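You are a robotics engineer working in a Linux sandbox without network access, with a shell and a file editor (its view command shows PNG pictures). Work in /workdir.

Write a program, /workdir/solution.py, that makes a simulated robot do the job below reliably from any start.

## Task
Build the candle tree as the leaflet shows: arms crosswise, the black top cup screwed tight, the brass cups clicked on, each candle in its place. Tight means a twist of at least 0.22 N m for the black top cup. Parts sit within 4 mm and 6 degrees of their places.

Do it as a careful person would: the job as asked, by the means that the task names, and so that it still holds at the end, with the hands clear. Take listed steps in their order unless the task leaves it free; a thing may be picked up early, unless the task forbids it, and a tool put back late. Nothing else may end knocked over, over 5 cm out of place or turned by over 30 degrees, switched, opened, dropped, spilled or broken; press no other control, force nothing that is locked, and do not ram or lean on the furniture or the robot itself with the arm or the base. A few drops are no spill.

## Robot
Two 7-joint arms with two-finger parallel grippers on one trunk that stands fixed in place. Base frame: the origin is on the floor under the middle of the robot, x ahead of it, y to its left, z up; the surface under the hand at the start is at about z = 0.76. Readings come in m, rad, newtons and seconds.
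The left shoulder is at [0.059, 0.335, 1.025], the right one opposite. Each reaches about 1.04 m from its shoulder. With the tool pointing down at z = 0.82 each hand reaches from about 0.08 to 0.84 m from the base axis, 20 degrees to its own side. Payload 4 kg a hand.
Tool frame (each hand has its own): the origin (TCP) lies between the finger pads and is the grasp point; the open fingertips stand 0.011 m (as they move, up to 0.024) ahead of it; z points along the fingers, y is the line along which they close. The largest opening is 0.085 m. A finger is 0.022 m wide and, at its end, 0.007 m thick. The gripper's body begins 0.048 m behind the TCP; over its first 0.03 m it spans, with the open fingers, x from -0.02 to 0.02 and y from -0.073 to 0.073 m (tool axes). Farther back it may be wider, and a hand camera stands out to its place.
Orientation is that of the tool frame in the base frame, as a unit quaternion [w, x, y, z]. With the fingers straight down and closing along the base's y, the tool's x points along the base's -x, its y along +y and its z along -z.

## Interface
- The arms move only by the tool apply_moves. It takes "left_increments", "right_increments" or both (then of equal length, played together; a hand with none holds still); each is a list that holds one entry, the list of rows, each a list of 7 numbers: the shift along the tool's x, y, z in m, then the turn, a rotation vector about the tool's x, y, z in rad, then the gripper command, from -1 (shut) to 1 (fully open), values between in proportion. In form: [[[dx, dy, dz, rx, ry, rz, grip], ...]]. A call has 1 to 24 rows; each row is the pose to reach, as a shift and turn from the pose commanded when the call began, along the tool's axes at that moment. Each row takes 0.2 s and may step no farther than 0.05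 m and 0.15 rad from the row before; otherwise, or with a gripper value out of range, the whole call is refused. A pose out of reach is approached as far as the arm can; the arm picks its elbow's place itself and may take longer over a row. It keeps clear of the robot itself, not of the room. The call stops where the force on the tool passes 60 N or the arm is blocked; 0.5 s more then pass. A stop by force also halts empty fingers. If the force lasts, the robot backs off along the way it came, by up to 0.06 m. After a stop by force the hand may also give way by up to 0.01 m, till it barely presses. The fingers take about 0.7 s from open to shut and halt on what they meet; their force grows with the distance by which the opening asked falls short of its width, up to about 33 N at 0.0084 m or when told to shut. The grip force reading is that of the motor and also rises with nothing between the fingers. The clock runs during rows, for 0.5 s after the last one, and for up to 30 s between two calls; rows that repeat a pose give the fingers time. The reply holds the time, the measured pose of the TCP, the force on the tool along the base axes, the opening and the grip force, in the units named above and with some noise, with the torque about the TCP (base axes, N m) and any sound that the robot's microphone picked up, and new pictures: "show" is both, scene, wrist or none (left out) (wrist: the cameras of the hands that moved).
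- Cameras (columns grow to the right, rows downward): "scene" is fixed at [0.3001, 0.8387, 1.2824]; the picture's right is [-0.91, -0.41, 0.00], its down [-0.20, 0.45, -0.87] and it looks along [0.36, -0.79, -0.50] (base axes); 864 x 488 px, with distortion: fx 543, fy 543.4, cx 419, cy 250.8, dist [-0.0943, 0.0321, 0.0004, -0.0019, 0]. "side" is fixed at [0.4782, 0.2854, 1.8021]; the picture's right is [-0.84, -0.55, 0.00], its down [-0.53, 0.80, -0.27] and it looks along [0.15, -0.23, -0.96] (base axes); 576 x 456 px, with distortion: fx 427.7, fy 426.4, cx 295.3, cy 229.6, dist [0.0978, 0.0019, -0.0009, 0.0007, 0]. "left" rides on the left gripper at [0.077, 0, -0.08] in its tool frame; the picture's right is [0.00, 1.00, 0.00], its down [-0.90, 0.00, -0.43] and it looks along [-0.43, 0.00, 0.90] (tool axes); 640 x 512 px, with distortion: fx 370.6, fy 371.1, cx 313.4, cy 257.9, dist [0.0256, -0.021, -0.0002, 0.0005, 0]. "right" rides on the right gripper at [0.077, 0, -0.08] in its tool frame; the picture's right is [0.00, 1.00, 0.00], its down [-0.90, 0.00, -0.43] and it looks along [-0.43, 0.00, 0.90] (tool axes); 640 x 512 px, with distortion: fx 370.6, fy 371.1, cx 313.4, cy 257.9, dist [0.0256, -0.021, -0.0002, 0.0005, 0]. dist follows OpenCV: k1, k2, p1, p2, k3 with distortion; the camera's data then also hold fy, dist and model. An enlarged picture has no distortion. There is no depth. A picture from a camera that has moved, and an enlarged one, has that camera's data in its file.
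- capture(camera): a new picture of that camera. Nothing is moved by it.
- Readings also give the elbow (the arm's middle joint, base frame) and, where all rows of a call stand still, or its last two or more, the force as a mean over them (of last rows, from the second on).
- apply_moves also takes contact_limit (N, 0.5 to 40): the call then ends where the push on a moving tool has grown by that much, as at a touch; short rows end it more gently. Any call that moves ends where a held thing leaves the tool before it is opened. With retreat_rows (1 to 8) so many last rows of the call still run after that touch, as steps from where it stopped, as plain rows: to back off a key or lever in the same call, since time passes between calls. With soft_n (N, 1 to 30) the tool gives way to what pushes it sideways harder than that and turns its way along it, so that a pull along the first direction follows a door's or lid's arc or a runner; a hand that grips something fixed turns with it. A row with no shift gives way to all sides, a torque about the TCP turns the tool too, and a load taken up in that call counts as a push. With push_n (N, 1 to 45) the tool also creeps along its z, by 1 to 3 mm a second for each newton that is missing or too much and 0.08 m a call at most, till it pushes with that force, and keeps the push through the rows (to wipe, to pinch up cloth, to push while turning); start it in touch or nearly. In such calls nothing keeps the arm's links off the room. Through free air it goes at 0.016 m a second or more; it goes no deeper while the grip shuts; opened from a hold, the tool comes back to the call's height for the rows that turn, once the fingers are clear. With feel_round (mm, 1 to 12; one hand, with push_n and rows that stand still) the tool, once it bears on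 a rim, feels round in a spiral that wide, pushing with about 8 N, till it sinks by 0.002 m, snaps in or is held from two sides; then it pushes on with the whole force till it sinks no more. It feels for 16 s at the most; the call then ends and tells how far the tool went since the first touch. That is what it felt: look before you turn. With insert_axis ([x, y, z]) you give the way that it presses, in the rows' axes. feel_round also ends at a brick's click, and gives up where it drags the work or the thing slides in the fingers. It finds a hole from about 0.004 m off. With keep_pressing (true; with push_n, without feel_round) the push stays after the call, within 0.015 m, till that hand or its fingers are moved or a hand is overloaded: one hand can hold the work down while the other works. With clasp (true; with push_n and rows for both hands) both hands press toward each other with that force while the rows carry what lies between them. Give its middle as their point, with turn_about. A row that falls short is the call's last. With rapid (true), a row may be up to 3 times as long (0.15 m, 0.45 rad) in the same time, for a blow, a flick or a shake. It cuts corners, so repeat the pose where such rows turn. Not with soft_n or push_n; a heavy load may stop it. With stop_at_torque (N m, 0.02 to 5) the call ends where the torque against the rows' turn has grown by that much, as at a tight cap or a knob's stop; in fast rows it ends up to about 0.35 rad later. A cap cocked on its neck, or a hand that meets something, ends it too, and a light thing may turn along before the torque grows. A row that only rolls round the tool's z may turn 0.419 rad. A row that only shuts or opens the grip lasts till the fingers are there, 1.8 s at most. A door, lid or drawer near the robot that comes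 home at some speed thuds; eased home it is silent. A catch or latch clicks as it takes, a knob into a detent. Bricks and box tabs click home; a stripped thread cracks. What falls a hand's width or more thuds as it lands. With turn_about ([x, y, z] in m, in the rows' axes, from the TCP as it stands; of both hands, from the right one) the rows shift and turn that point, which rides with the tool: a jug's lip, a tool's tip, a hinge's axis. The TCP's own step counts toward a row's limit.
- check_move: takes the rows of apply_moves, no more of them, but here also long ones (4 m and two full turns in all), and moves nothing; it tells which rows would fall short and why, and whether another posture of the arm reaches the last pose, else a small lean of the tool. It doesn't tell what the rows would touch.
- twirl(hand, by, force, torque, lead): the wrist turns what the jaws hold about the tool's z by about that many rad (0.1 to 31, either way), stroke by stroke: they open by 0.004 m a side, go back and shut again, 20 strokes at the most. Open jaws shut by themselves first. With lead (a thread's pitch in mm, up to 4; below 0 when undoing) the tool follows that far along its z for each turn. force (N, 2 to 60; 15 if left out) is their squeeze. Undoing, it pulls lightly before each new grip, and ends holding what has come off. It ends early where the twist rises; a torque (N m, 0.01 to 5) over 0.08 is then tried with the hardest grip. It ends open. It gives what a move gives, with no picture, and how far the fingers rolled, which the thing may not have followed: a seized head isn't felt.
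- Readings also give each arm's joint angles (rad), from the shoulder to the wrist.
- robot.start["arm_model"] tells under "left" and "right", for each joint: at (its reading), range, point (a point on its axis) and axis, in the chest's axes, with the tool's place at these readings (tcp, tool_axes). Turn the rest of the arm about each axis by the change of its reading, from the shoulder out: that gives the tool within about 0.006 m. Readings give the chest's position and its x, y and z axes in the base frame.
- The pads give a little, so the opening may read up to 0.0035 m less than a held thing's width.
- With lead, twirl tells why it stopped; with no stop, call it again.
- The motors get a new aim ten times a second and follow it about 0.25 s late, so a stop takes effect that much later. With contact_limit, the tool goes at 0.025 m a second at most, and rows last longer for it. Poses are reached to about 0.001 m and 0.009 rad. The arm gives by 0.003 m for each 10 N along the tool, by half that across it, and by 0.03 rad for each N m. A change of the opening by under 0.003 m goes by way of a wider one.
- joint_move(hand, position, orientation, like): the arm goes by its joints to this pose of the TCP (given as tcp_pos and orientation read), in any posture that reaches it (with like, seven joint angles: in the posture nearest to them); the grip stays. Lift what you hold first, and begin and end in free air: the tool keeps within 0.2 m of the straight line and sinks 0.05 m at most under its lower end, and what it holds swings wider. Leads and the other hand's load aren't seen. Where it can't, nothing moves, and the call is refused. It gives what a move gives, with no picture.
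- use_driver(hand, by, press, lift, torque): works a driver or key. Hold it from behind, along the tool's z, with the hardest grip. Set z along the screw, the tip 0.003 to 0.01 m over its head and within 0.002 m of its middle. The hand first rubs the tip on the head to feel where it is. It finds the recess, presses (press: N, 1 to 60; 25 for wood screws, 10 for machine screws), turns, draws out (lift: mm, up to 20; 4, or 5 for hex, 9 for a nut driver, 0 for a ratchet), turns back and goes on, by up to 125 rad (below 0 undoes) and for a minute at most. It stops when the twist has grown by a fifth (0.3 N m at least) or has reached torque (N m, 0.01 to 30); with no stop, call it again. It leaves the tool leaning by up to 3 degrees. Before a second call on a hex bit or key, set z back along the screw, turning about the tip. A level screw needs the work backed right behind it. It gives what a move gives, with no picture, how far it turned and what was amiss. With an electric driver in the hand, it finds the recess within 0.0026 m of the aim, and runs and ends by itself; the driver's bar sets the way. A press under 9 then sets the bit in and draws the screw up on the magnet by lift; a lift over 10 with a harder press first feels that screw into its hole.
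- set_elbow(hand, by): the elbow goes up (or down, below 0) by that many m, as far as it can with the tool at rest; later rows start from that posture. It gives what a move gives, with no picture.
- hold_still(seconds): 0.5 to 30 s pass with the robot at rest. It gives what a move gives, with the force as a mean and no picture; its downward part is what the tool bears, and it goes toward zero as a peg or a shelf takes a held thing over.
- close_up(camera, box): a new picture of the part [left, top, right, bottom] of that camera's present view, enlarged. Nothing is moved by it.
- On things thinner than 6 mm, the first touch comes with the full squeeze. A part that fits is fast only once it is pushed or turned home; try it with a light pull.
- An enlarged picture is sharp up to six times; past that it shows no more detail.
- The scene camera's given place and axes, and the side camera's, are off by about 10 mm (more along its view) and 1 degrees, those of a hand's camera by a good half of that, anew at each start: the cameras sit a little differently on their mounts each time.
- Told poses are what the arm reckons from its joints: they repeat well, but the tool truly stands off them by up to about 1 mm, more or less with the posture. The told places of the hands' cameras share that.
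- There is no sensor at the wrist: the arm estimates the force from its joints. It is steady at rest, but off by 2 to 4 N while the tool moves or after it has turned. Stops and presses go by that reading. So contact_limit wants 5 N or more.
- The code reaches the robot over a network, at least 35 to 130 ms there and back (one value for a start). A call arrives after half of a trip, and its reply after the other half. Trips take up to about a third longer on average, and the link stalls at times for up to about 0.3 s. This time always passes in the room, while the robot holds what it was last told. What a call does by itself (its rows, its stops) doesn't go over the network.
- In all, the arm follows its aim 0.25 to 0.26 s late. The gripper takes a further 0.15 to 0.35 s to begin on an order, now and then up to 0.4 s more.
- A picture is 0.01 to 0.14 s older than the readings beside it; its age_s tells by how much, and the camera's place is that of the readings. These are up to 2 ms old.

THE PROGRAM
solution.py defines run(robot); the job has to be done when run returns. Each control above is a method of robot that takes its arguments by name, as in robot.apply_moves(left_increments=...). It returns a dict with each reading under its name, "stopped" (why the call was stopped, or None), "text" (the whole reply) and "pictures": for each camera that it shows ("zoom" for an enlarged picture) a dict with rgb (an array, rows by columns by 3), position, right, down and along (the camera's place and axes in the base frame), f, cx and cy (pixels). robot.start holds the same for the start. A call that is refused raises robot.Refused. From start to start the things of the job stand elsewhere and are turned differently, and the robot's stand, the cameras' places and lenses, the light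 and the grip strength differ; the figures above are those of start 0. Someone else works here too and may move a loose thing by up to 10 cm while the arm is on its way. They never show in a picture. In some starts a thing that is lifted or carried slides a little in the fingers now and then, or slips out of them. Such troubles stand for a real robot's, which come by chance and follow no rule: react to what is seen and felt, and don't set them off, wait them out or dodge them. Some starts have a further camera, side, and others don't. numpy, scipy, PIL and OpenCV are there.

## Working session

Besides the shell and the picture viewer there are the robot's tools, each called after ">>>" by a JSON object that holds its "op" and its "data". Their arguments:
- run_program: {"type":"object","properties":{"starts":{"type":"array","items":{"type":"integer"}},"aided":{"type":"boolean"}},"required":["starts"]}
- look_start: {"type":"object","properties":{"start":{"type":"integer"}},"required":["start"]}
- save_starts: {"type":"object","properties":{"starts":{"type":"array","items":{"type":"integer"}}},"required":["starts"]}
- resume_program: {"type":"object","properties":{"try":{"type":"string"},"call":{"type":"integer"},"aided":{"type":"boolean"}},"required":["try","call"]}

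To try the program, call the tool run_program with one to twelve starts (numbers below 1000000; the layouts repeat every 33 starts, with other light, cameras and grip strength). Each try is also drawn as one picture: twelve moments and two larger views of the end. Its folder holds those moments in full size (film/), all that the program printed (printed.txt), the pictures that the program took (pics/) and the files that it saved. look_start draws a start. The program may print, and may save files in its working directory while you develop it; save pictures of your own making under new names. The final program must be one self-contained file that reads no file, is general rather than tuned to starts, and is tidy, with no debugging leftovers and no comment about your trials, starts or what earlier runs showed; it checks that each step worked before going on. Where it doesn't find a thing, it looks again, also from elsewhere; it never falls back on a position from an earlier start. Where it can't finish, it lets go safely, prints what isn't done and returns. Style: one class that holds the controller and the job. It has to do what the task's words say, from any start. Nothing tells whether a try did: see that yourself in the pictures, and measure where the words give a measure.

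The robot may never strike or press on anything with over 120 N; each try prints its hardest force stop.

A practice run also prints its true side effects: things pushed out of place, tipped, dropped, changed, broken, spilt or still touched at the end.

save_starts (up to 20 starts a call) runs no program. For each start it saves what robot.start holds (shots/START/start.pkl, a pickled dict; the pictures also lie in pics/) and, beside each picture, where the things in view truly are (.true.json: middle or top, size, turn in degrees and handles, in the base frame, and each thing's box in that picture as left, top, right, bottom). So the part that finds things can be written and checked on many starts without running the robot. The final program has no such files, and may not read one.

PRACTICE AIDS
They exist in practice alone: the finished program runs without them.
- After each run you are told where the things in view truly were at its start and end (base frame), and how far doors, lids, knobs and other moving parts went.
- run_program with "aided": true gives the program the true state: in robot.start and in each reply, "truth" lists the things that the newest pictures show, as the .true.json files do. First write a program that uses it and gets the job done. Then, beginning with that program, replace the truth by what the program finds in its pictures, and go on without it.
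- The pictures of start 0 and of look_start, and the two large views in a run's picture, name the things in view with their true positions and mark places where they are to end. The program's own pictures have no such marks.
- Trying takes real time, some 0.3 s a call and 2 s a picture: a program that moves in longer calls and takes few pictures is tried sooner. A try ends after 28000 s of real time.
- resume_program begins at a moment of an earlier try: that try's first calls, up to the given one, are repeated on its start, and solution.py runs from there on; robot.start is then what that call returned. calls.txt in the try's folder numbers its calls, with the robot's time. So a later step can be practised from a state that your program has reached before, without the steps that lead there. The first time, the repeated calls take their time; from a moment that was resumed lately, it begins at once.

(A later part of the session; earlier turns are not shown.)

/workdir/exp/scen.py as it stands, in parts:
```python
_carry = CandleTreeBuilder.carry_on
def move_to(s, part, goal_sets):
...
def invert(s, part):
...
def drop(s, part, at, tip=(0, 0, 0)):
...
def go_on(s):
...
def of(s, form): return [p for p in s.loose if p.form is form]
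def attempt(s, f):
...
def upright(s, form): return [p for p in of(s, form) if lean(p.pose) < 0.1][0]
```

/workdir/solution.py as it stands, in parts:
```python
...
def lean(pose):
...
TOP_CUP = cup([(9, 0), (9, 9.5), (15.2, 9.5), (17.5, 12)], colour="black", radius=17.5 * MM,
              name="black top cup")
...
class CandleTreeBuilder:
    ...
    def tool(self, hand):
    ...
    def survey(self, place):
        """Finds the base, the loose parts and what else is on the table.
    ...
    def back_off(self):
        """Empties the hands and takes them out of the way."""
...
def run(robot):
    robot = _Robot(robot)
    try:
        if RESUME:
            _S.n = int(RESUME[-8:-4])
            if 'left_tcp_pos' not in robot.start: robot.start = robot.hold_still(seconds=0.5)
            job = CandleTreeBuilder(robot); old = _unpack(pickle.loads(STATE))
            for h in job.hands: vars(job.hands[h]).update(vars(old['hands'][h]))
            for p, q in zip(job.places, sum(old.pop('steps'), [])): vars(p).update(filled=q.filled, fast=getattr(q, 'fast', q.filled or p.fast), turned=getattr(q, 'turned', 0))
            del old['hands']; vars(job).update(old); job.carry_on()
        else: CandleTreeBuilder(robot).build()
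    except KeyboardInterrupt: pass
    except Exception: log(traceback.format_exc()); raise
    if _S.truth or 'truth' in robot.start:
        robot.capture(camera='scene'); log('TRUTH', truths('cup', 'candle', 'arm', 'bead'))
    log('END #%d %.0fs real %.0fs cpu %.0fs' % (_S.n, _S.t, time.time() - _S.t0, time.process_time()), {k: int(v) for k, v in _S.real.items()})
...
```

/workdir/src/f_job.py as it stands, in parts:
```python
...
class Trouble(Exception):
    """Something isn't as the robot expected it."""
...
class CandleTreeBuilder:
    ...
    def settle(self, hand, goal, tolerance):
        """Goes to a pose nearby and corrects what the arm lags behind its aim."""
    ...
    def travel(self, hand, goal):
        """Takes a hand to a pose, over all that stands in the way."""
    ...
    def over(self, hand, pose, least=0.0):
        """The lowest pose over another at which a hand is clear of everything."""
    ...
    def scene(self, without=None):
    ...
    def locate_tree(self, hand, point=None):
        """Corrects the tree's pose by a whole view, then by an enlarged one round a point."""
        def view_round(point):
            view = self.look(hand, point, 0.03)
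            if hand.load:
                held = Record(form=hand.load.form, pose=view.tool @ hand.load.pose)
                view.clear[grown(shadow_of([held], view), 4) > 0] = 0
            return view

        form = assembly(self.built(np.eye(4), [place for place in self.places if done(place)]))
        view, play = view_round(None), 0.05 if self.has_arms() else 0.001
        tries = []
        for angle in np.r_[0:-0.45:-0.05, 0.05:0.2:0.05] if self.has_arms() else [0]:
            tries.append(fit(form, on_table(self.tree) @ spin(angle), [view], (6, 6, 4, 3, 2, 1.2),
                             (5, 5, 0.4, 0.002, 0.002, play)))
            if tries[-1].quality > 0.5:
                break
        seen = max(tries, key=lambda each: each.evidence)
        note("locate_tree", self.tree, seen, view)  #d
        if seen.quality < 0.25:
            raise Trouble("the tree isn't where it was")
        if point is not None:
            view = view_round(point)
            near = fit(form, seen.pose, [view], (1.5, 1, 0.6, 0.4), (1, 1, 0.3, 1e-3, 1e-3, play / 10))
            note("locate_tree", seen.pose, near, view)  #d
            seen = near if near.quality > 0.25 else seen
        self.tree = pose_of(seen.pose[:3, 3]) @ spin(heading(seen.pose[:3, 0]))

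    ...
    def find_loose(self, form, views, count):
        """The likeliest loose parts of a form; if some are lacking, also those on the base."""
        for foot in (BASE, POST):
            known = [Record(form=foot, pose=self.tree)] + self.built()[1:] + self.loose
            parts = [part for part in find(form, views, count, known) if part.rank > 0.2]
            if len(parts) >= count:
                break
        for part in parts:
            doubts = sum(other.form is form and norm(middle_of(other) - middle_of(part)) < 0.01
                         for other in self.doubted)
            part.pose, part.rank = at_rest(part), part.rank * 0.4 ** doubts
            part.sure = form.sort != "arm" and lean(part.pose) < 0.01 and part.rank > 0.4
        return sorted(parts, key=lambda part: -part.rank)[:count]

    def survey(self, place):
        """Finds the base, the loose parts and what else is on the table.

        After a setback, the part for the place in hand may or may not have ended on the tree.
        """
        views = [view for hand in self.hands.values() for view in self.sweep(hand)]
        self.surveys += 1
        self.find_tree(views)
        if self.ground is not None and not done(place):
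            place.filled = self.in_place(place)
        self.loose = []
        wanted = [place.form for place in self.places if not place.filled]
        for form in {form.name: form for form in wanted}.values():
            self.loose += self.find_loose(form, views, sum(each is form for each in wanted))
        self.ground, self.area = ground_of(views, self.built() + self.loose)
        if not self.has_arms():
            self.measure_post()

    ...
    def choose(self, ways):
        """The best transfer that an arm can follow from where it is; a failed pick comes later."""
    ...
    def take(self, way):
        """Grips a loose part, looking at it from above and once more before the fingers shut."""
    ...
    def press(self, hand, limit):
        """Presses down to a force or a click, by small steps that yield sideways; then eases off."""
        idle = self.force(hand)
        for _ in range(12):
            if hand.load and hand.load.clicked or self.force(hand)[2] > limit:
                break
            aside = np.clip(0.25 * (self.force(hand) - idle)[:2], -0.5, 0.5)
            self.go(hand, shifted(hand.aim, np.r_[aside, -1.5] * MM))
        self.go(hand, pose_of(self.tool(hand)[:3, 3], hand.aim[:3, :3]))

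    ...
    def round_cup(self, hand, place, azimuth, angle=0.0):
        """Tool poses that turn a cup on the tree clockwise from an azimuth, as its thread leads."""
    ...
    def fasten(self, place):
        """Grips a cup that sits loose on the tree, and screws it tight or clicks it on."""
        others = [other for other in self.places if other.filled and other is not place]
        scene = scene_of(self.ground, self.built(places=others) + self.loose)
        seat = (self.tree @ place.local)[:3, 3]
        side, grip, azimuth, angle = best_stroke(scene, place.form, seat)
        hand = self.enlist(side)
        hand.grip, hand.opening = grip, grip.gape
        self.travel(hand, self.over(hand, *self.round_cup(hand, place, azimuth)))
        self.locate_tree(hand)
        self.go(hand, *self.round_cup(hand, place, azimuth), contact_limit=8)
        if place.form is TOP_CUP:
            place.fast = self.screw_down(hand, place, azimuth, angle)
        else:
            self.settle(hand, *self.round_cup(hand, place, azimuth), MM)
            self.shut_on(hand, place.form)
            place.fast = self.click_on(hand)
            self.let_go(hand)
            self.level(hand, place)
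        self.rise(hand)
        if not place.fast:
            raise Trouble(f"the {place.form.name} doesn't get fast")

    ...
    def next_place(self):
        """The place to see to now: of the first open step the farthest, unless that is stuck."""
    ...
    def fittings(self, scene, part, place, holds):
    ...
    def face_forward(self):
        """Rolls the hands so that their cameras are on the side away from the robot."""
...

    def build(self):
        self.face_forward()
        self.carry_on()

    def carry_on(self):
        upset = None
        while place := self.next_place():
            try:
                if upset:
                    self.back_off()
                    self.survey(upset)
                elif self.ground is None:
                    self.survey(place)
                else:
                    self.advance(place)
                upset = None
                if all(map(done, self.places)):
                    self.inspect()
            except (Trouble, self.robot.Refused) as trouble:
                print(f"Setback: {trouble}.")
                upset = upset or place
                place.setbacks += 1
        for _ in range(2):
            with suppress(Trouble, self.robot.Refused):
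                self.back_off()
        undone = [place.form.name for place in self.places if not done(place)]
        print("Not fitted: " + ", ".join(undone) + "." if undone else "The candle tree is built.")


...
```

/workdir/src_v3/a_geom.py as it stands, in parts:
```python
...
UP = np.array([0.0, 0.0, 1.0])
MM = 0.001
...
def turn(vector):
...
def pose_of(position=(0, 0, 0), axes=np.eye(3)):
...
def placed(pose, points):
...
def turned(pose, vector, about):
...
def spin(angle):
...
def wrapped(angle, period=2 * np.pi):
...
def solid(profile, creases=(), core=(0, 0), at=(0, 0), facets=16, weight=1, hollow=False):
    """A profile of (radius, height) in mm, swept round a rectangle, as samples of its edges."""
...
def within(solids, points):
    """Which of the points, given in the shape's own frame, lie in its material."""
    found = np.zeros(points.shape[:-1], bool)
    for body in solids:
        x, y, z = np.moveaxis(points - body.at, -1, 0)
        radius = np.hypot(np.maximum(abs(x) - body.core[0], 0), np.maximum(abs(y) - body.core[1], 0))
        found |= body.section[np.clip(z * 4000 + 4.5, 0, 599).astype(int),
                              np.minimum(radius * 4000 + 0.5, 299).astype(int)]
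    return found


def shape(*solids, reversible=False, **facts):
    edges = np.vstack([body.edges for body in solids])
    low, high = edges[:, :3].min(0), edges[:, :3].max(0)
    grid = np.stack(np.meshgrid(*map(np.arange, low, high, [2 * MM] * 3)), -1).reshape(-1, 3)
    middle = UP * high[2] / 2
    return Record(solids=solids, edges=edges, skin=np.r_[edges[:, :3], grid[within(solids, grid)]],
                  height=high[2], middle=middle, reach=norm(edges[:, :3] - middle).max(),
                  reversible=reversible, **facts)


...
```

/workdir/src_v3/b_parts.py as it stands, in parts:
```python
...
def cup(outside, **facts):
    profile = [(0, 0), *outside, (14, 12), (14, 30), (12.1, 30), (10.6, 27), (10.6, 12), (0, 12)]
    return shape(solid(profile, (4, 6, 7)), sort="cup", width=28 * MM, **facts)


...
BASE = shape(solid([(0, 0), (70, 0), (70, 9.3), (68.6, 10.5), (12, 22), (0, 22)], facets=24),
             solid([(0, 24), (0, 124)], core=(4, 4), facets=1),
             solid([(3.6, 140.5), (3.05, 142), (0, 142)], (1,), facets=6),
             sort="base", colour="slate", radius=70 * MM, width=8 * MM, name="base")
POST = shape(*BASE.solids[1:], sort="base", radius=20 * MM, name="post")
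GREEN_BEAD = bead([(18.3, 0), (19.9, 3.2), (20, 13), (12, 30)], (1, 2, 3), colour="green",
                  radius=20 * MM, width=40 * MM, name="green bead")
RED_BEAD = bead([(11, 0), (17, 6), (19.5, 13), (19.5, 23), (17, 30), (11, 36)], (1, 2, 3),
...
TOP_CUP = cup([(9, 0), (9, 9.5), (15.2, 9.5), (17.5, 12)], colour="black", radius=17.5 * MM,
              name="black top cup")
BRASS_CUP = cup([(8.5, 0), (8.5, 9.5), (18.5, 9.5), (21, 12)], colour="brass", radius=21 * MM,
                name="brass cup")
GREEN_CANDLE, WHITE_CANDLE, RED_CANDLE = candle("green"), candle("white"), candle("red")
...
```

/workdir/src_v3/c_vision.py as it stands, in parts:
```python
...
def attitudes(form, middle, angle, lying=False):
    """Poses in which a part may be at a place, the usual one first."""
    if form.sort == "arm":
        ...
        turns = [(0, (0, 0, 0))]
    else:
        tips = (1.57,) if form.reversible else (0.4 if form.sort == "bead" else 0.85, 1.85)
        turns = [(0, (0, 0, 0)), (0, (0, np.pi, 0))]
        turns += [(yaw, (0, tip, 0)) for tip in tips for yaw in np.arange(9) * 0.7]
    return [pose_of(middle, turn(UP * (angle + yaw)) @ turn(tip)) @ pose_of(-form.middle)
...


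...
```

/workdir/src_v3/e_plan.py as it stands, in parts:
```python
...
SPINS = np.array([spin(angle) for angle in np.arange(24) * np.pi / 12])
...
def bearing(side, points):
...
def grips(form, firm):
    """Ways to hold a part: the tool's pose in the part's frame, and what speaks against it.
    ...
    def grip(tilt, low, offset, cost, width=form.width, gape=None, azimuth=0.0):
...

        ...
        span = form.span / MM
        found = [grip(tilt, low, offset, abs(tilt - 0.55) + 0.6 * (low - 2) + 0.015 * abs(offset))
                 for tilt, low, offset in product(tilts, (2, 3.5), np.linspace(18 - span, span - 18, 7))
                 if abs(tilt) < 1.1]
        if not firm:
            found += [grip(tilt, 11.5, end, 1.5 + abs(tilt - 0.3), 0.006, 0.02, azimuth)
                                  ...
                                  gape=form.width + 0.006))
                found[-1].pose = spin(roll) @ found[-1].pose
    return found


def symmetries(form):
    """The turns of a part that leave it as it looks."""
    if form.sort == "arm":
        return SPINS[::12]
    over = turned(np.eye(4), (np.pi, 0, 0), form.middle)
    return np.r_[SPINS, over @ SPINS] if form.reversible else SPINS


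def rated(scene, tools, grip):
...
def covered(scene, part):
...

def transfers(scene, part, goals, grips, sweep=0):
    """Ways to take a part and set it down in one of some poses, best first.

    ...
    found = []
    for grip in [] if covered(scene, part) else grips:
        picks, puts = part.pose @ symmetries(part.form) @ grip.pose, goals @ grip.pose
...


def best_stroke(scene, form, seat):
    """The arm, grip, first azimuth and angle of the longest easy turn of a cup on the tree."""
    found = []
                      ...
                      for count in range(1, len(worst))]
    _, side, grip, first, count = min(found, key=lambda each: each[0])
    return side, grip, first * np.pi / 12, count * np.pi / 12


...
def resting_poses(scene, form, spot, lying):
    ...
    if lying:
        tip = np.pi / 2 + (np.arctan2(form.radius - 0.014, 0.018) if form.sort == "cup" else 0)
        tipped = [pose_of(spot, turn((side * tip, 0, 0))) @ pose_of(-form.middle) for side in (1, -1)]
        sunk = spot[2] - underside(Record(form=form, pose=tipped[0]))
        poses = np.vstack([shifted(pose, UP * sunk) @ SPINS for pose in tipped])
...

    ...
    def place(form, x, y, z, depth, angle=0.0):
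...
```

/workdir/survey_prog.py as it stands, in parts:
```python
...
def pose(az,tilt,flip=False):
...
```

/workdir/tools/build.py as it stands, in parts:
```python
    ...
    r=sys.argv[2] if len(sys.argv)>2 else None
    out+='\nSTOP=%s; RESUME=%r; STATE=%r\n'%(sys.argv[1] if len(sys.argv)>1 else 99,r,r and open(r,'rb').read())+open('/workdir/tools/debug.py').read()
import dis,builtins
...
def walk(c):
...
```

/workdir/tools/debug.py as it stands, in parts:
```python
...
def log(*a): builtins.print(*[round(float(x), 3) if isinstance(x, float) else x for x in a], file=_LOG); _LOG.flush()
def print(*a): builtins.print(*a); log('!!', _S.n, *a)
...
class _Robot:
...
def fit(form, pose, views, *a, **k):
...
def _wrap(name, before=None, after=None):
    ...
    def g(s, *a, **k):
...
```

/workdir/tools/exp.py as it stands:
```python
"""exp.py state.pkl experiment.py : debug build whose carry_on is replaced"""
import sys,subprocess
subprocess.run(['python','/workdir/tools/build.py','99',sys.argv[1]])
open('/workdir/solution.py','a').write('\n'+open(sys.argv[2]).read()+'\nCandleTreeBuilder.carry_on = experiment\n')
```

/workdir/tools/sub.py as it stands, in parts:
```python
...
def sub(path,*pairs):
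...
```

```bash
cd /workdir && grep -vE "travel|cover" runs/032_start97/log.txt | sed 's/F \[[^]]*\]//; s/  */ /g' | cut -c1-420 | head -60; ls runs/032_start97/*.jpg
```

```text
 take brass cup [661.8 -176.2 784.0] lean 0 right cost 2.3 tilt 1.25 [-16.4 0.0 32.4] twist 0.7>-1.6 to [610.0 -268.0 783.9]
 #353 fit sight brass cup q0.86 moved [-0.7 -0.1 0.1] [-0. 0.1 0. ] err [0.0 -0.3 0.1] tilt 0/0
 #354 613s r take 3 [651.1 -189.3 802.2] Tz 0.33 w50.4
 #355 fit sight brass cup q0.85 moved [-0.0 0.1 0.1] [ 0.1 -0. 0.1] err [0.0 -0.2 0.1] tilt 0/0
 #356 614s r settle 2 [651.9 -189.6 801.3] Tz 0.16 w50.4
 #357 616s r set_fingers 3 [651.9 -189.6 801.3] Tz 0.18 w26.4
 #360 fit look_in_hand brass cup q0.88 moved [0.1 -0.0 -0.2] [0. 0.3 0.1] err [0.1 -0.0 -0.7] tilt 111/111
 #361 623s r settle 2 [610.3 -304.3 799.2] Tz 0.17 w26.4
 #362 625s r lower 8 [609.9 -304.1 787.0] Tz 0.2 w26.4
 #363 627s r set_fingers 3 [609.9 -304.1 787.0] Tz 0.21 w50.1
 #364 629s r rise 4 [610.2 -304.0 845.4] Tz 0.13 w50.1
 #372 fit examine brass cup q0.22 moved [-0.1 0.1 0.5] [-0.6 -0.3 -0.4] err [0.7 -1.1 -1.3] tilt 100/113
!! 372 harness the brass cup isn't where it was seen
 #388 682s l unwind 0 [514.5 569.7 1075.7] Tz -0.2 w85.2
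 #402 710s r unwind 0 [515.5 -569.4 1075.3] Tz 0.23 w85.2
 #404 fit sight brass cup q0.07 moved [-2.1 1.7 -0.2] [ 1.1 -0.7 -0. ] err [168.5 86.0 61.8] tilt 1/0
 #406 fit sight brass cup q0.06 moved [-0.3 0.1 -0.0] [-0.4 -0.3 -0. ] err [170.3 84.4 62.0] tilt 0/0
 #408 fit sight brass cup q0.04 moved [-0.5 -1.3 -0.2] [-0.5 -0. -0. ] err [170.1 83.1 61.8] tilt 1/0
 survey [0.95, 0.95] brass cup [ 0.568 -0.055 0.784] 0 r0.56; brass cup [0.597 0.008 0.775] 0 r0.54; brass cup [0.589 0.115 0.775] 0 r0.52; brass cup [ 0.605 -0.283 0.779] 113 r0.23; green candle [ 0.604 -0.115 0.807] 0 r0.67; green candle [ 0.635 -0.045 0.807] 0 r0.54; white candle [ 0.672 -0.092 0.807] 0 r0.76; white candle [ 0.743 -0.128 0.807] 0 r0.74; red candle [ 0.767 -0.059 0.807] 0 r0.64;
 take brass cup [567.9 -55.4 784.0] lean 0 left cost 2.2 tilt 1.25 [-16.4 0.0 32.4] twist 0.4>1.7 to [610.0 214.0 783.9]
 #411 fit sight brass cup q0.83 moved [0.5 -0.1 0.1] [-0.1 -0.1 -0.2] err [0.4 -0.5 0.1] tilt 0/0
 #412 737s l take 3 [552.2 -50.8 802.4] Tz 0.04 w50.4
 #413 fit sight brass cup q0.82 moved [-0.3 -0.1 0.2] [-0.1 -0.2 -0.4] err [0.0 -0.6 0.2] tilt 0/0
 #414 738s l settle 2 [552.2 -50.8 801.0] Tz 0.1 w50.4
 #415 740s l set_fingers 3 [552.2 -50.7 801.1] Tz 0.04 w27.6
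 #418 fit look_in_hand brass cup q0.86 moved [0.1 0.1 0.4] [-0. 0.3 -0. ] err [-0.2 0.0 -0.4] tilt 111/111
 #419 748s l settle 2 [610.0 250.2 799.3] Tz -0.33 w27.6
 #420 750s l lower 8 [609.9 250.1 787.6] Tz 0.17 w27.6
 #421 752s l set_fingers 3 [610.0 250.1 787.6] Tz 0.09 w50.1
 #422 754s l rise 4 [609.9 250.1 845.6] Tz -0.29 w50.1
 #429 fit examine brass cup q0.50 moved [-0.1 0.0 0.1] [-0.1 1.5 -0.6] err [0.8 -0.6 0.4] tilt 113/113
Traceback (most recent call last):
 File "solution.py", line 1917, in run
 del old['hands']; vars(job).update(old); job.carry_on()
 ~~~~~~~~~~~~^^
 File "solution.py", line 1955, in experiment
 attempt(s, lambda: invert(s, upright(s, BRASS_CUP)))
 ~~~~~~~^^^^^^^^^^^^^^^^^^^^^^^^^^^^^^^^^^^^^^^^^^^^^
 File "solution.py", line 1948, in attempt
 try: return f()
 ~^^
 File "solution.py", line 1955, in <lambda>
 attempt(s, lambda: invert(s, upright(s, BRASS_CUP)))
 ~~~~~~^^^^^^^^^^^^^^^^^^^^^^^^^^
 File "solution.py", line 1937, in invert
 return move_to(s, part, (pose_of(p) @ turned(np.eye(4), (np.pi, 0, 0), part.form.middle) @ SPINS for p in spots(s, part)))
 File "solution.py", line 1932, in move_to
 raise ValueError('no way')
ValueError: no way

runs/032_start97/f0353_sight.jpg
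runs/032_start97/f0355_sight.jpg
runs/032_start97/f0360_look_in_hand.jpg
runs/032_start97/f0372_examine.jpg
runs/032_start97/f0404_sight.jpg
runs/032_start97/f0406_sight.jpg
runs/032_start97/f0408_sight.jpg
runs/032_start97/f0411_sight.jpg
runs/032_start97/f0413_sight.jpg
runs/032_start97/f0418_look_in_hand.jpg
runs/032_start97/f0429_examine.jpg
```

```bash
cd /workdir && python tools/mont.py v/a.jpg 1 1300 runs/032_start97/f0372_examine.jpg runs/032_start97/f0429_examine.jpg
```

```text
(no output)
```

View /workdir/v/a.jpg

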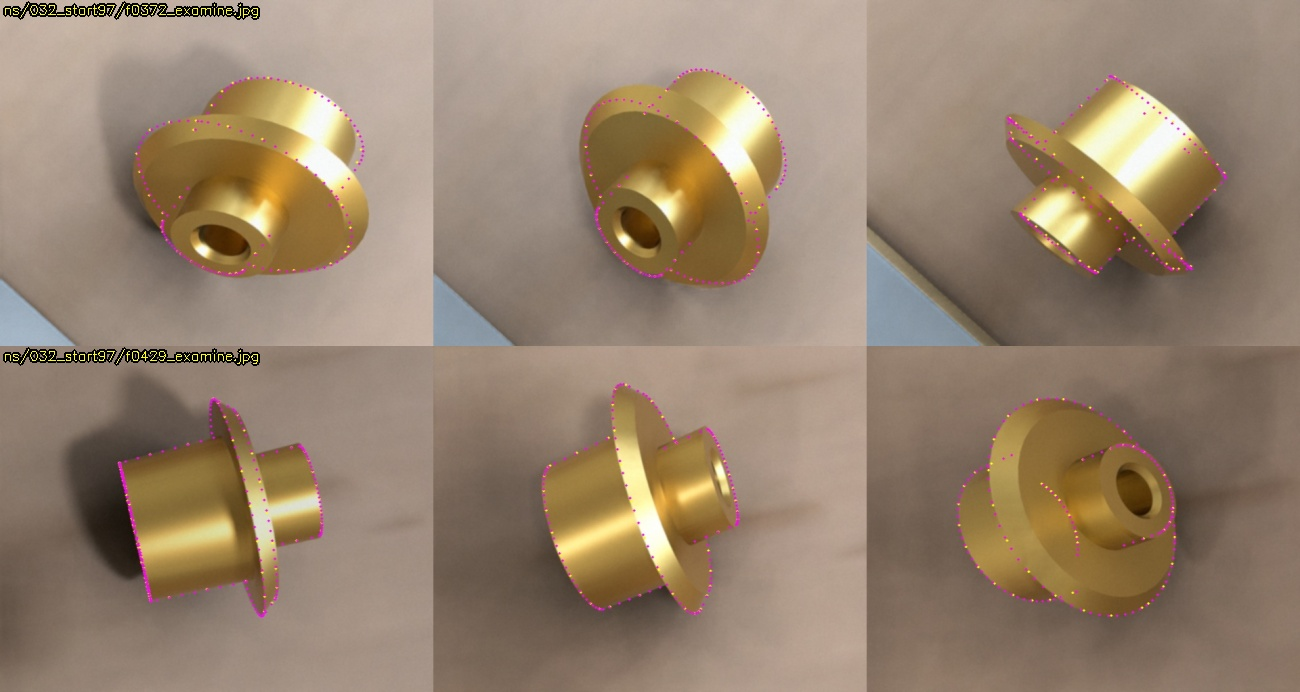

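```bash
cd /workdir && python - <<'E'
import sys; sys.path.insert(0,'tools')
from sub import *
sub('src/a_geom.py','''def shape(*solids, reversible=False, **facts):
''','''def shape(*solids, reversible=False, tips=(np.pi / 2,), **facts):
    """A kind of part. Tips are the angles at which it rests when it has toppled."""
''','reversible=reversible, **facts)','reversible=reversible, tips=tips, **facts)')
sub('src/b_parts.py','''name="green bead")''','''name="green bead", tips=(0.4, 2, np.pi / 2))''',
'name="black top cup")','name="black top cup", tips=(1, 1.77))','name="brass cup")','name="brass cup", tips=(0.77, 1.95))',
'''    return shape(solid(profile, (4, 6, 7)), sort="cup", width=28 * MM, **facts)''',
'''    return shape(solid(profile, (4, 6, 7)), sort="cup", width=28 * MM, stem=2 * outside[0][0] * MM,
                 **facts)''')
sub('src/c_vision.py','''        tips = (1.57,) if form.reversible else (0.4 if form.sort == "bead" else 0.85, 1.85)
''','','for tip in tips for yaw in np.arange(9) * 0.7]','for tip in form.tips for yaw in np.arange(12) * np.pi / 6]')
sub('src/e_plan.py','''        tip = np.pi / 2 + (np.arctan2(form.radius - 0.014, 0.018) if form.sort == "cup" else 0)
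        tipped = [pose_of(spot, turn((side * tip, 0, 0))) @ pose_of(-form.middle) for side in (1, -1)]
''','''        tipped = [pose_of(spot, turn((side * form.tips[-1], 0, 0))) @ pose_of(-form.middle)
                  for side in (1, -1)]
''','''                found[-1].pose = spin(roll) @ found[-1].pose
    return found
''','''                found[-1].pose = spin(roll) @ found[-1].pose
    elif not firm and not form.reversible:
        low, width = (22.5, form.stem) if form.sort == "cup" else (12, form.width)
        for tilt in tilts[:6]:
            found.append(grip(tilt, low, 0, 1 + abs(tilt - 0.6), width))
            found[-1].pose = upturned(form) @ found[-1].pose
    return found


def upturned(form):
    return turned(np.eye(4), (np.pi, 0, 0), form.middle)
''','''    over = turned(np.eye(4), (np.pi, 0, 0), form.middle)
    return np.r_[SPINS, over @ SPINS] if''','''    return np.r_[SPINS, upturned(form) @ SPINS] if''')
sub('src/f_job.py','for foot in (BASE, POST):','for foot, least in ((BASE, 0.2), (POST, 0.1)):','if part.rank > 0.2]','if part.rank > least]',
'if some are lacking, also those on the base.','if some lack, also faint ones or on the base.')
E
cat exp/scen.py > exp/e3.py; cat >> exp/e3.py <<'E'
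def experiment(s):
    global STOP
    STOP = 10
    attempt(s, lambda: invert(s, upright(s, BRASS_CUP)))
    attempt(s, lambda: drop(s, upright(s, BRASS_CUP), placed(s.tree, (0, 0, 0.09)) + turn(UP * np.radians(211)) @ (0.062, 0, 0)))
    attempt(s, lambda: drop(s, upright(s, BRASS_CUP), (0.5, 0.3, 0.83), (0.3, 0, 0)))
    d = upright(s, BRASS_CUP)
    s.take(s.choose(s.fittings(s.scene(d), d, s.next_place(), grips(BRASS_CUP, True))))
    go_on(s)
E
python tools/exp.py runs/029_start97/state0349.pkl exp/e3.py
```

```text
1933 lines
```

>>> {"op": "resume_program", "data": {"try": "029_start97", "call": 349, "aided": true}}

```text
start 97: the program crashed; ended at 725 s after 64 calls; force stops 0; side effects: none; picture: runs/033_start97/film.png
truly, at the start (base frame, m): candle tree base middle [0.731, 0.106, 0.831], turned -93.0 degrees; wide green bead middle [0.611, 0.355, 0.784], turned -1.0 degrees; round red bead middle [0.517, 0.269, 0.778], turned -108.0 degrees; slim white bead middle [0.711, 0.339, 0.782], turned -1.0 degrees; long wooden arm middle [0.759, 0.527, 0.77], turned -165.0 degrees; short wooden arm middle [0.679, 0.404, 0.785], turned -1.0 degrees; green taper candle middle [0.604, -0.114, 0.807], turned -141.0 degrees; green taper candle middle [0.635, -0.044, 0.807], turned 52.0 degrees; white taper candle middle [0.671, -0.091, 0.807], turned -61.0 degrees; white taper candle middle [0.742, -0.127, 0.807], turned 170.0 degrees; red taper candle middle [0.766, -0.058, 0.807], turned 14.0 degrees; black top cup middle [0.703, -0.301, 0.775], turned 36.0 degrees; brass candle cup middle [0.568, -0.055, 0.784], turned 105.0 degrees; brass candle cup middle [0.596, 0.009, 0.775], turned 4.0 degrees; brass candle cup middle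 [0.589, 0.115, 0.775], turned -10.0 degrees; brass candle cup middle [0.661, -0.176, 0.784], turned 19.0 degrees
truly, at the end (base frame, m): 
Traceback (most recent call last):
  File "solution.py", line 1926, in run
    del old['hands']; vars(job).update(old); job.carry_on()
                                             ~~~~~~~~~~~~^^
  File "solution.py", line 1968, in experiment
    s.take(s.choose(s.fittings(s.scene(d), d, s.next_place(), grips(BRASS_CUP, True))))
    ~~~~~~^^^^^^^^^^^^^^^^^^^^^^^^^^^^^^^^^^^^^^^^^^^^^^^^^^^^^^^^^^^^^^^^^^^^^^^^^^^^^
  File "solution.py", line 1902, in g
    r = f(s, *a, **k)
  File "solution.py", line 1425, in take
    seen = self.sight(hand, part) or self.miss(part)
                                     ~~~~~~~~~^^^^^^
  File "solution.py", line 1258, in miss
    raise Trouble(f"the {part.form.name} isn't where it was seen")
<run_path>.Trouble: the brass cup isn't where it was seen
```

```bash
cd /workdir && grep -vE "travel|cover|settle|rise" runs/033_start97/log.txt | sed 's/F \[[^]]*\]//; s/  */ /g' | cut -c1-220 | head -42
```

```text
 take brass cup [661.8 -176.2 784.0] lean 0 right cost 2.3 tilt 1.25 [-16.4 0.0 32.4] twist 0.7>-1.6 to [610.0 -268.1 784.1]
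 #353 fit sight brass cup q0.86 moved [-0.7 -0.0 0.1] [0.1 0.1 0. ] err [0.1 -0.2 0.1] tilt 0/0
 #354 613s r take 3 [651.3 -189.3 802.4] Tz 0.41 w50.4
 #355 fit sight brass cup q0.85 moved [-0.1 -0.0 0.0] [ 0.1 -0. 0.1] err [-0.1 -0.2 0.0] tilt 0/0
 #357 616s r set_fingers 3 [651.3 -189.3 801.4] Tz 0.32 w26.7
 #360 fit look_in_hand brass cup q0.87 moved [-0.0 -0.0 -0.0] [0. 0.2 0.1] err [0.1 -0.4 -0.3] tilt 112/112
 #362 626s r lower 8 [610.0 -304.0 787.0] Tz 0.22 w26.7
 #363 627s r set_fingers 3 [610.0 -304.0 787.0] Tz 0.25 w50.1
 #372 fit examine brass cup q0.58 moved [0.0 -0.0 0.0] [-0. -1.4 -0.6] err [0.6 -0.9 0.3] tilt 111/111
 take brass cup [606.6 -281.9 778.5] lean 111 right cost 1.9 tilt 2.14 [-10.8 -0.0 -14.6] twist 1.4>0.7 to [610.0 -282.0 790.0]
 #377 fit sight brass cup q0.61 moved [0.3 0.6 0.1] [-0.4 0. -0.1] err [0.9 -0.3 0.6] tilt 110/111
 #378 662s r take 4 [606.9 -257.1 800.0] Tz 0.24 w50.1
 #379 fit sight brass cup q0.69 moved [-0.5 0.3 -0.4] [-0.4 -0. 0.1] err [0.4 -0.0 0.2] tilt 110/111
 #381 665s r set_fingers 3 [606.4 -256.5 799.2] Tz 0.12 w17.7
 #383 fit look_in_hand brass cup q0.76 moved [0.5 -0.0 -0.2] [ 0. -1. 0.] err [-0.0 -0.1 1.4] tilt 179/179
 #385 672s r lower 8 [602.2 -289.3 805.5] Tz 0.1 w17.7
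 #386 675s r set_fingers 3 [602.1 -289.3 805.5] Tz 0.07 w49.5
 take brass cup [596.1 8.5 775.0] lean 0 right cost 0.3 tilt 0.55 [-6.6 0.0 40.3] twist -0.3>0.5 to [682.0 72.2 849.8]
 #390 fit sight brass cup q0.79 moved [0.8 0.2 0.2] [ 0. -0.1 0. ] 
 #391 685s r take 4 [590.0 7.1 801.3] Tz 0.08 w49.5
 #392 fit sight brass cup q0.85 moved [-0.3 -0.1 0.2] [ 0. -0.2 0. ] 
 #394 688s r set_fingers 3 [590.3 7.2 800.5] Tz 0.07 w27.6
 #396 693s r set_fingers 3 [678.8 66.9 890.1] Tz 0.22 w70.5
 take brass cup [589.4 115.4 775.0] lean 0 right cost 0.1 tilt 0.55 [-6.6 0.0 40.3] twist 0.6>0.3 to [500.0 300.0 830.0]
 #400 fit sight brass cup q0.85 moved [0.0 0.3 0.1] [ 0.1 -0. 0. ] 
 #401 701s r take 3 [587.0 109.4 801.2] Tz -0.05 w50.4
 #402 fit sight brass cup q0.86 moved [-0.0 -0.2 -0.0] [0. 0. 0.] 
 #404 704s r set_fingers 3 [586.9 109.3 800.5] Tz -0.05 w27.6
 #406 709s r set_fingers 3 [498.2 282.5 866.8] Tz -0.19 w70.5 heard: thud
 take brass cup [568.1 -54.7 784.0] lean 0 left cost 0.2 tilt 0.55 [-6.6 0.0 40.3] twist 0.6>-0.3 to [759.4 199.1 821.8]
 #413 fit sight brass cup q0.12 moved [0.1 -2.0 -0.2] [ 1.3 -3.7 -0. ] 
Traceback (most recent call last):
 File "solution.py", line 1926, in run
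 del old['hands']; vars(job).update(old); job.carry_on()
 ~~~~~~~~~~~~^^
 File "solution.py", line 1968, in experiment
 s.take(s.choose(s.fittings(s.scene(d), d, s.next_place(), grips(BRASS_CUP, True))))
 ~~~~~~^^^^^^^^^^^^^^^^^^^^^^^^^^^^^^^^^^^^^^^^^^^^^^^^^^^^^^^^^^^^^^^^^^^^^^^^^^^^^
 File "solution.py", line 1902, in g
 r = f(s, *a, **k)
 File "solution.py", line 1425, in take
 seen = self.sight(hand, part) or self.miss(part)
```

```bash
cd /workdir && tail -2 runs/033_start97/calls.txt; ls runs/033_start97/film | tail -3; python tools/mont.py v/a.jpg 2 700 runs/033_start97/f0413_sight.jpg runs/033_start97/film/$(ls runs/033_start97/film | tail -1)
```

```text
412 725.2 s apply_moves
413 725.3 s close_up
09_707s.png
10_725s.png
11_725s.png
```

View /workdir/v/a.jpg

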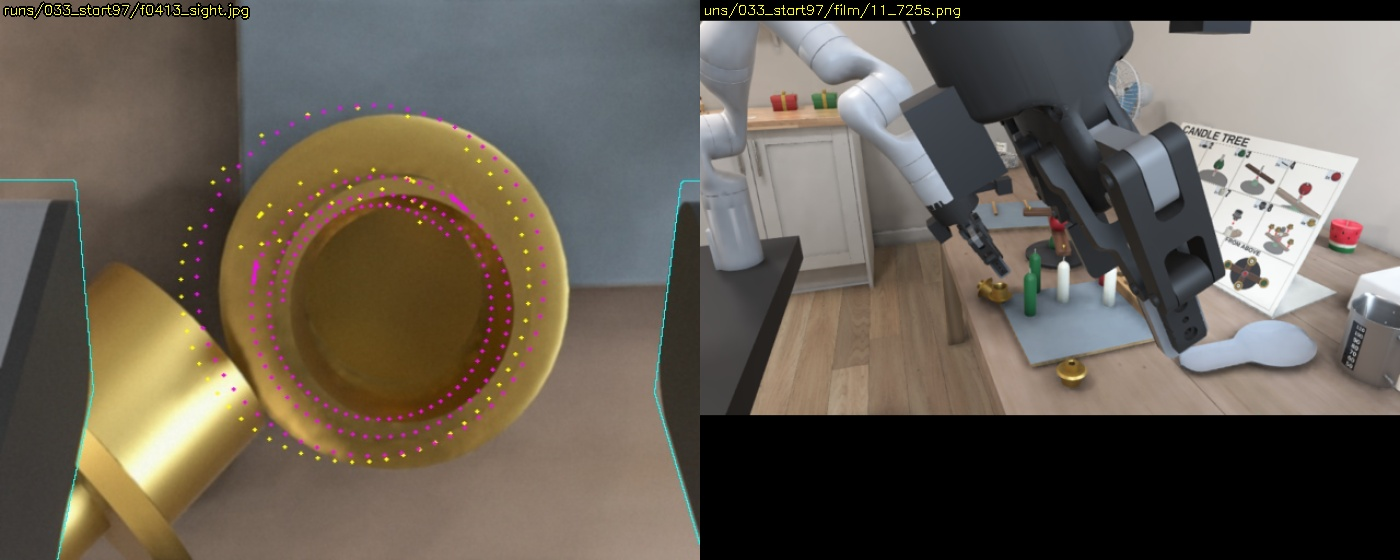

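```bash
cd /workdir && cat exp/scen.py > exp/e4.py; cat >> exp/e4.py <<'E'
def experiment(s):
    global STOP
    STOP = 10
    for h in s.hands.values(): h.aim = s.tool(h); h.parked = False; h.grip = None; h.opening = 0.05
    s.back_off(); s.survey(s.next_place())
    d = upright(s, BRASS_CUP) if any(lean(p.pose) < 0.1 for p in of(s, BRASS_CUP)) else None
    _carry(s)
E
python tools/exp.py runs/029_start97/state0349.pkl exp/e4.py; sed -i 's/_S.n = int(RESUME\[-8:-4\])/_S.n = 413/' solution.py
```

```text
1933 lines
```

>>> {"op": "resume_program", "data": {"try": "033_start97", "call": 413, "aided": true}}

```text
start 97: the program ran to its end; ended at 1867 s after 564 calls; force stops 0; side effects: none; picture: runs/034_start97/film.png
truly, at the start (base frame, m): candle tree base middle [0.731, 0.106, 0.831], turned -93.0 degrees; wide green bead middle [0.611, 0.355, 0.784], turned -1.0 degrees; round red bead middle [0.517, 0.269, 0.778], turned -108.0 degrees; slim white bead middle [0.711, 0.339, 0.782], turned -1.0 degrees; long wooden arm middle [0.759, 0.527, 0.77], turned -165.0 degrees; short wooden arm middle [0.679, 0.404, 0.785], turned -1.0 degrees; green taper candle middle [0.604, -0.114, 0.807], turned -141.0 degrees; green taper candle middle [0.635, -0.044, 0.807], turned 52.0 degrees; white taper candle middle [0.671, -0.091, 0.807], turned -61.0 degrees; white taper candle middle [0.742, -0.127, 0.807], turned 170.0 degrees; red taper candle middle [0.766, -0.058, 0.807], turned 14.0 degrees; black top cup middle [0.703, -0.301, 0.775], turned 36.0 degrees; brass candle cup middle [0.568, -0.055, 0.784], turned 105.0 degrees; brass candle cup middle [0.596, 0.009, 0.775], turned 4.0 degrees; brass candle cup middle [0.589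, 0.115, 0.775], turned -10.0 degrees; brass candle cup middle [0.661, -0.176, 0.784], turned 19.0 degrees
truly, at the end (base frame, m): candle tree base middle [0.735, 0.105, 0.831], turned -104.0 degrees; wide green bead middle [0.735, 0.105, 0.797], turned -28.0 degrees; round red bead middle [0.736, 0.105, 0.84], turned -93.0 degrees; long wooden arm middle [0.735, 0.105, 0.821], turned 76.0 degrees; short wooden arm middle [0.734, 0.105, 0.867], turned -14.0 degrees; green taper candle middle [0.604, -0.114, 0.807], turned -141.0 degrees; green taper candle middle [0.611, -0.299, 0.798], turned 29.0 degrees; white taper candle middle [0.671, -0.091, 0.807], turned -61.0 degrees; white taper candle middle [0.742, -0.127, 0.807], turned 170.0 degrees; red taper candle middle [0.623, 0.341, 0.807], turned 54.0 degrees; black top cup middle [0.735, 0.105, 0.909], turned 25.0 degrees; brass candle cup middle [0.759, 0.2, 0.837], turned 120.0 degrees; brass candle cup middle [0.676, 0.12, 0.883], turned -134.0 degrees; brass candle cup middle [0.129, 0.108, 0.063], turned -178.0 degrees; sponge middle [0.625, -0.53, 0.776]; candle snuffer middle [0.657, -0.67, 0.775], turned 174.0 degrees
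Setback: the fingers didn't get hold of the brass cup.
Setback: no brass cup is to be seen.
Setback: no brass cup is to be seen.
Setback: no brass cup is to be seen.
Setback: no brass cup is to be seen.
Setback: no brass cup is to be seen.
Setback: no brass cup is to be seen.
Setback: no brass cup is to be seen.
Setback: no brass cup is to be seen.
Not fitted: brass cup, green candle, green candle, white candle, white candle, red candle.
```

```bash
cd /workdir && grep -E "^ take|^ survey|^!!|examine|click_on|slide_on|roll_out|^==" runs/034_start97/log.txt | sed 's/; green candle.*//; s/  */ /g' | cut -c1-200 | head -48
```

```text
 survey [0.95, 0.95] brass cup [ 0.551 -0.023 0.778] 111 r0.47; brass cup [ 0.567 -0.059 0.784] 0 r0.46; brass cup [ 0.611 -0.282 0.779] 0 r0.42
== #450 802s real 263s filled 6
 take brass cup [610.7 -281.7 779.3] lean 0 left cost 0.1 tilt 0.55 [-6.6 0.0 40.3] twist -0.1>-0.3 to [760.4 199.8 822.0]
!! 457 Setback: the fingers didn't get hold of the brass cup.
 survey [0.95, 0.95] brass cup [ 0.612 -0.281 0.775] 180 r0.53; brass cup [ 0.567 -0.059 0.784] 0 r0.47; brass cup [ 0.551 -0.023 0.778] 112 r0.45
== #495 898s real 409s filled 6
 take brass cup [566.5 -59.2 784.0] lean 0 left cost 0.3 tilt 0.78 [-8.8 0.0 39.0] twist -0.3>-0.6 to [760.2 199.4 822.0]
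 slide_on brass cup True [-0.1 0.0 5.2]
 click_on True
== #531 948s real 503s filled 7
 #537 fit examine brass cup q0.44 moved [0.1 0.0 -0.1] [ 0.1 -0.6 -0.5] err [0.8 -0.6 -0.8] tilt 177/180
== #537 960s real 520s filled 7
 take brass cup [610.8 -281.6 775.0] lean 180 right cost 1.6 tilt 2.36 [-9.0 -0.0 -17.2] twist -0.7>-1.3 to [610.0 -365.9 784.1]
== #553 991s real 561s filled 7
 #559 fit examine brass cup q0.59 moved [0.0 0.0 -0.0] [ 0.1 6.3 -2.7] err [0.2 0.3 0.3] tilt 113/113
== #559 1002s real 577s filled 7
 take brass cup [608.2 -350.7 778.7] lean 113 right cost 5.1 tilt 1.25 [-16.4 0.0 32.4] twist 1.5>0.8 to [793.6 89.4 867.5]
 slide_on brass cup True [0.1 0.0 5.1]
 click_on True
== #601 1054s real 668s filled 8
 #607 fit examine brass cup q0.62 moved [-0.0 -0.0 0.0] [ 4.4 -5.3 -2.9] err [-0.1 -0.0 -0.1] tilt 113/113
== #607 1065s real 683s filled 8
 take green candle [635.7 -44.4 807.2] lean 0 right cost 0.2 tilt 0.30 [-3.8 0.0 67.9] twist -0.1>-0.1 to [610.0 -300.0 760.0]
== #621 1090s real 722s filled 8
 take red candle [767.0 -58.3 807.2] lean 0 right cost 1.6 tilt 0.78 [-9.0 0.0 66.6] twist -0.6>-0.4 to [624.0 340.0 769.0]
== #635 1117s real 759s filled 8
 take brass cup [552.9 -21.0 778.7] lean 113 right cost 2.8 tilt 2.14 [-10.8 -0.0 -14.6] twist 1.5>-2.1 to [610.0 208.1 784.1]
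== #650 1147s real 806s filled 8
 #657 fit examine brass cup q0.61 moved [-0.0 0.0 -0.1] [-0.1 1.4 -0.5] err [0.4 0.6 0.5] tilt 111/111
== #657 1160s real 824s filled 8
 take brass cup [610.4 222.6 778.5] lean 111 left cost 2.0 tilt 2.14 [-10.8 -0.0 -14.6] twist -1.2>0.9 to [610.0 553.9 784.1]
== #675 1196s real 874s filled 8
 #681 fit examine brass cup q0.48 moved [0.0 -0.0 -0.0] [0.1 3. 1.2] err [0.1 0.2 0.2] tilt 113/113
== #681 1207s real 899s filled 8
 take brass cup [612.1 538.2 778.8] lean 113 left cost 3.4 tilt 1.25 [-16.4 0.0 32.4] twist -1.9>-0.5 to [676.7 120.1 868.1]
 slide_on brass cup True [0.1 -0.1 4.1]
 click_on True
== #720 1259s real 1043s filled 9
!! 720 Setback: no brass cup is to be seen.
 survey [0.95, 0.95] green candle [ 0.605 -0.114 0.807] 0 r0.69
== #759 1341s real 1223s filled 9
!! 759 Setback: no brass cup is to be seen.
 survey [0.95, 0.95] green candle [ 0.605 -0.115 0.807] 0 r0.68
== #795 1433s real 1372s filled 9
!! 795 Setback: no brass cup is to be seen.
 survey [0.95, 0.95] green candle [ 0.604 -0.114 0.807] 0 r0.63
== #831 1520s real 1522s filled 9
!! 831 Setback: no brass cup is to be seen.
```

```bash
cd /workdir && cat runs/026_start63/printed.txt | cut -c1-260 | head -24; grep -h "^ post" runs/02[57]*/log.txt | cut -c1-30 | paste -d' ' - <(grep -l "^ post" runs/02[57]*/log.txt) | head -0; for f in runs/02[57]*/log.txt; do echo $f $(grep -m1 "^ post" $f | cut -c1-22); done | awk '{print $1,$3}' | sed 's/runs.//; s/.log.txt//' | tr '\n' ' '
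```

```text
start rel 21.0 base -90.0 Tz -0.17 w 0.043 gf 0.0
{'name': 'black top cup', 'centre': [0.645, 0.015, 0.909], 'size': [0.035, 0.035, 0.03], 'yaw': -69.0, 'tilt': 0, 'foot_top_z': [0.894, 0.924]}
twirl 0.1 rel -22.0 base -90.0 Tz -0.21 w 0.042 gf 0.1
     ['fingers rolled: 0.838', 'strokes: 2', 'stopped: the twist at the wrist rose to the torque asked for']
twirl 0.15 rel -37.0 base -90.0 Tz -0.13 w 0.042 gf 0.2
     ['fingers rolled: 0.192', 'strokes: 2', 'stopped: the twist at the wrist rose to the torque asked for']
twirl 0.22 rel -45.0 base -90.0 Tz -0.22 w 0.0413 gf 0.2
     ['fingers rolled: 0.035', 'strokes: 2', 'stopped: the twist at the wrist rose to the torque asked for']
twirl 0.22 rel -48.0 base -90.0 Tz -0.1 w 0.0413 gf 0.1
     ['fingers rolled: 0.035', 'strokes: 2', 'stopped: the twist at the wrist rose to the torque asked for']
twirl 0.3 rel -53.0 base -90.0 Tz -0.11 w 0.0413 gf 0.1
     ['fingers rolled: 0.017', 'strokes: 2', 'stopped: the twist at the wrist rose to the torque asked for']
twirl 0.3 rel -54.0 base -90.0 Tz 0.02 w 0.0413 gf 0.1
     ['fingers rolled: 2.496', 'strokes: 3']
twirl 0.4 rel -55.0 base -90.0 Tz -0.01 w 0.0427 gf 0.1
     ['fingers rolled: 2.496', 'strokes: 3']
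twirl 0.5 rel -55.0 base -90.0 Tz -0.04 w 0.0416 gf 0.0
     ['fingers rolled: 2.496', 'strokes: 2']
twirl 0.7 rel -56.0 base -90.0 Tz 0.16 w 0.0413 gf 0.0
     ['fingers rolled: 2.496', 'strokes: 2']
025_start33 [708.2 025_start34 [747.6 025_start35 [635.2 025_start40 [604.6 025_start42 [720.4 025_start44 [608.0 025_start45 [738.8 025_start46 [730.5 025_start49 [576.9 025_start52 [606.5 025_start58 [718.7 025_start63 [644.7 027_start69 [722.2 027_start80 [576.7 027_start81 [564.1 027_start82 [577.2 027_start84 [744.8 027_start89 [646.9 027_start90 [614.1 027_start91 [718.2 027_start92 [482.8 027_start93 [630.2 027_start96 [644.3 027_start98 [590.7 
```

```bash
cd /workdir && python - <<'E'
import sys; sys.path.insert(0,'tools')
from sub import *
p='src/f_job.py'
sub(p,'''    def build(self):
        self.face_forward()
        self.carry_on()

    def carry_on(self):
        upset = None
''','''    def build(self):
        """Fills place after place; after a setback it frees the hands and looks at all anew."""
        upset = None
''','''                elif self.ground is None:
                    self.survey(place)''','''                elif self.ground is None:
                    self.face_forward()
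                    self.survey(place)''',
'wanted = [place.form for place in self.places if not place.filled]','wanted = [each.form for each in self.places if not each.filled]',
'''        side, grip, azimuth, angle = best_stroke(scene, place.form, seat)
''','''        cost, side, grip, azimuth, angle = best_stroke(scene, place.form, seat)
        if cost == np.inf:
            raise Trouble(f"there is no way to get at the {place.form.name}")
''',
'''            view = view_round(point)
            near = fit(form, seen.pose, [view], (1.5, 1, 0.6, 0.4), (1, 1, 0.3, 1e-3, 1e-3, play / 10))
''','''            view, spread = view_round(point), (1, 1, 0.3, 0.001, 0.001, play / 10)
            near = fit(form, seen.pose, [view], (1.5, 1, 0.6, 0.4), spread)
''',
'"""Presses down to a force or a click, by small steps that yield sideways; then eases off."""','"""Presses down to a force or a click by small steps that yield sideways, and eases off."""')
sub('src/e_plan.py','''    _, side, grip, first, count = min(found, key=lambda each: each[0])
    return side, grip,''','''    cost, side, grip, first, count = min(found, key=lambda each: each[0])
    return cost, side, grip,''','"""The arm, grip, first azimuth and angle of the longest easy turn of a cup on the tree."""','"""Cost, arm, grip, first azimuth and angle of the longest easy turn of a cup on the tree."""',
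'''        found = [grip(tilt, low, offset, abs(tilt - 0.55) + 0.6 * (low - 2) + 0.015 * abs(offset))
                 for tilt, low, offset in product(tilts, (2, 3.5), np.linspace(18 - span, span - 18, 7))
                 if abs(tilt) < 1.1]
''','''        offsets = np.linspace(18 - span, span - 18, 7)
        found = [grip(tilt, low, offset, abs(tilt - 0.55) + 0.6 * (low - 2) + 0.015 * abs(offset))
                 for tilt, low, offset in product(tilts, (2, 3.5), offsets) if abs(tilt) < 1.1]
''','def transfers(scene, part, goals, grips, sweep=0):','def transfers(scene, part, goals, holds, sweep=0):','if covered(scene, part) else grips:','if covered(scene, part) else holds:')
sub('src/a_geom.py','''        x, y, z = np.moveaxis(points - body.at, -1, 0)
        radius = np.hypot(np.maximum(abs(x) - body.core[0], 0), np.maximum(abs(y) - body.core[1], 0))
''','''        (x, y, z), (half_x, half_y) = np.moveaxis(points - body.at, -1, 0), body.core
        radius = np.hypot(np.maximum(abs(x) - half_x, 0), np.maximum(abs(y) - half_y, 0))
''')
sub('tools/debug.py','job.carry_on()','job.build()')
sub('tools/exp.py','CandleTreeBuilder.carry_on = experiment','CandleTreeBuilder.build = experiment')
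sub('exp/scen.py','CandleTreeBuilder.carry_on','CandleTreeBuilder.build')
E
python tools/build.py final; awk 'length>100{print FILENAME": "FNR": "$0}' solution.py; python -m pyflakes solution.py 2>&1 | head; python - <<'E'
import ast,collections
t=ast.parse(open('/workdir/solution.py').read())
loads=collections.Counter(n.id for n in ast.walk(t) if isinstance(n,ast.Name) and isinstance(n.ctx,ast.Load))
attrs=collections.Counter(n.attr for n in ast.walk(t) if isinstance(n,ast.Attribute) and isinstance(n.ctx,ast.Load))
for n in ast.walk(t):
    if isinstance(n,ast.FunctionDef):
        if not loads[n.name] and not attrs[n.name]: print('unused def',n.name)
        L={m.id for m in ast.walk(n) if isinstance(m,ast.Name) and isinstance(m.ctx,ast.Load)}
        for a in n.args.args+n.args.kwonlyargs:
            if a.arg not in L: print('unused arg',n.name,a.arg)
        for m in ast.walk(n):
            if isinstance(m,ast.Name) and isinstance(m.ctx,ast.Store) and m.id not in L and m.id!='_': print('unused var',n.name,m.id)
for n in t.body:
    if isinstance(n,ast.Assign):
        for m in ast.walk(n.targets[0]):
            if isinstance(m,ast.Name) and not loads[m.id]: print('unused const',m.id)
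for n in ast.walk(t):
    if isinstance(n,ast.Call) and getattr(n.func,'id','')=='Record':
        for k in n.keywords:
            if k.arg and not attrs[k.arg]: print('unused field',k.arg)
E
cat > exp/tight.py <<'E'
def rel(s):
    T = s.reading.get('truth') or []
    if not (any('black' in t['name'] for t in T) and any('base' in t['name'] for t in T)):
        T = T + sum((s.robot.capture(camera=c).get('truth') or [] for c in ('left', 'right')), [])
    try:
        c = [t for t in T if 'black' in t['name']][0]; b = [t for t in T if 'base' in t['name']][0]
        return '%d' % wrapped(c['yaw'] - b['yaw'], 360)
    except IndexError: return '?'
def check(s, r, place):
    seat = (s.tree @ place.local)[:3, 3]
    h = [h for h in s.hands.values() if not h.parked][0]
    h.grip = [g for g in grips(TOP_CUP, True) if abs(g.pose[0, 2]) < 0.01][0]
    az = bearing(h.side, seat)
    s.travel(h, s.over(h, *s.round_cup(h, place, az))); s.locate_tree(h)
    s.settle(h, *s.round_cup(h, place, az), MM)
    out = [rel(s)]
    for tq in (0.15, 0.22, 0.27, 0.33):
        s.reading = s.robot.twirl(hand=h.side, by=0.6, force=15, lead=1.25, torque=tq)
        out.append('%s:%s%s' % (tq, rel(s), '' if 'torque asked' in s.reading['text'] else '(no stop)'))
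    builtins.print('TIGHT', *out); log('TIGHT', *out)
_wrap('fasten', None, check)
E
python tools/build.py 6; cat exp/tight.py >> solution.py
```

```text
1822 lines
solution.py: 809:                       for tilt, end, azimuth in product(tilts, (span, -span), heading(SPINS[::6, 0]))
python3.13: No module named pyflakes
unused def run
unused def __init__
unused arg rows self
unused arg outfit self
unused field outer
1933 lines
```

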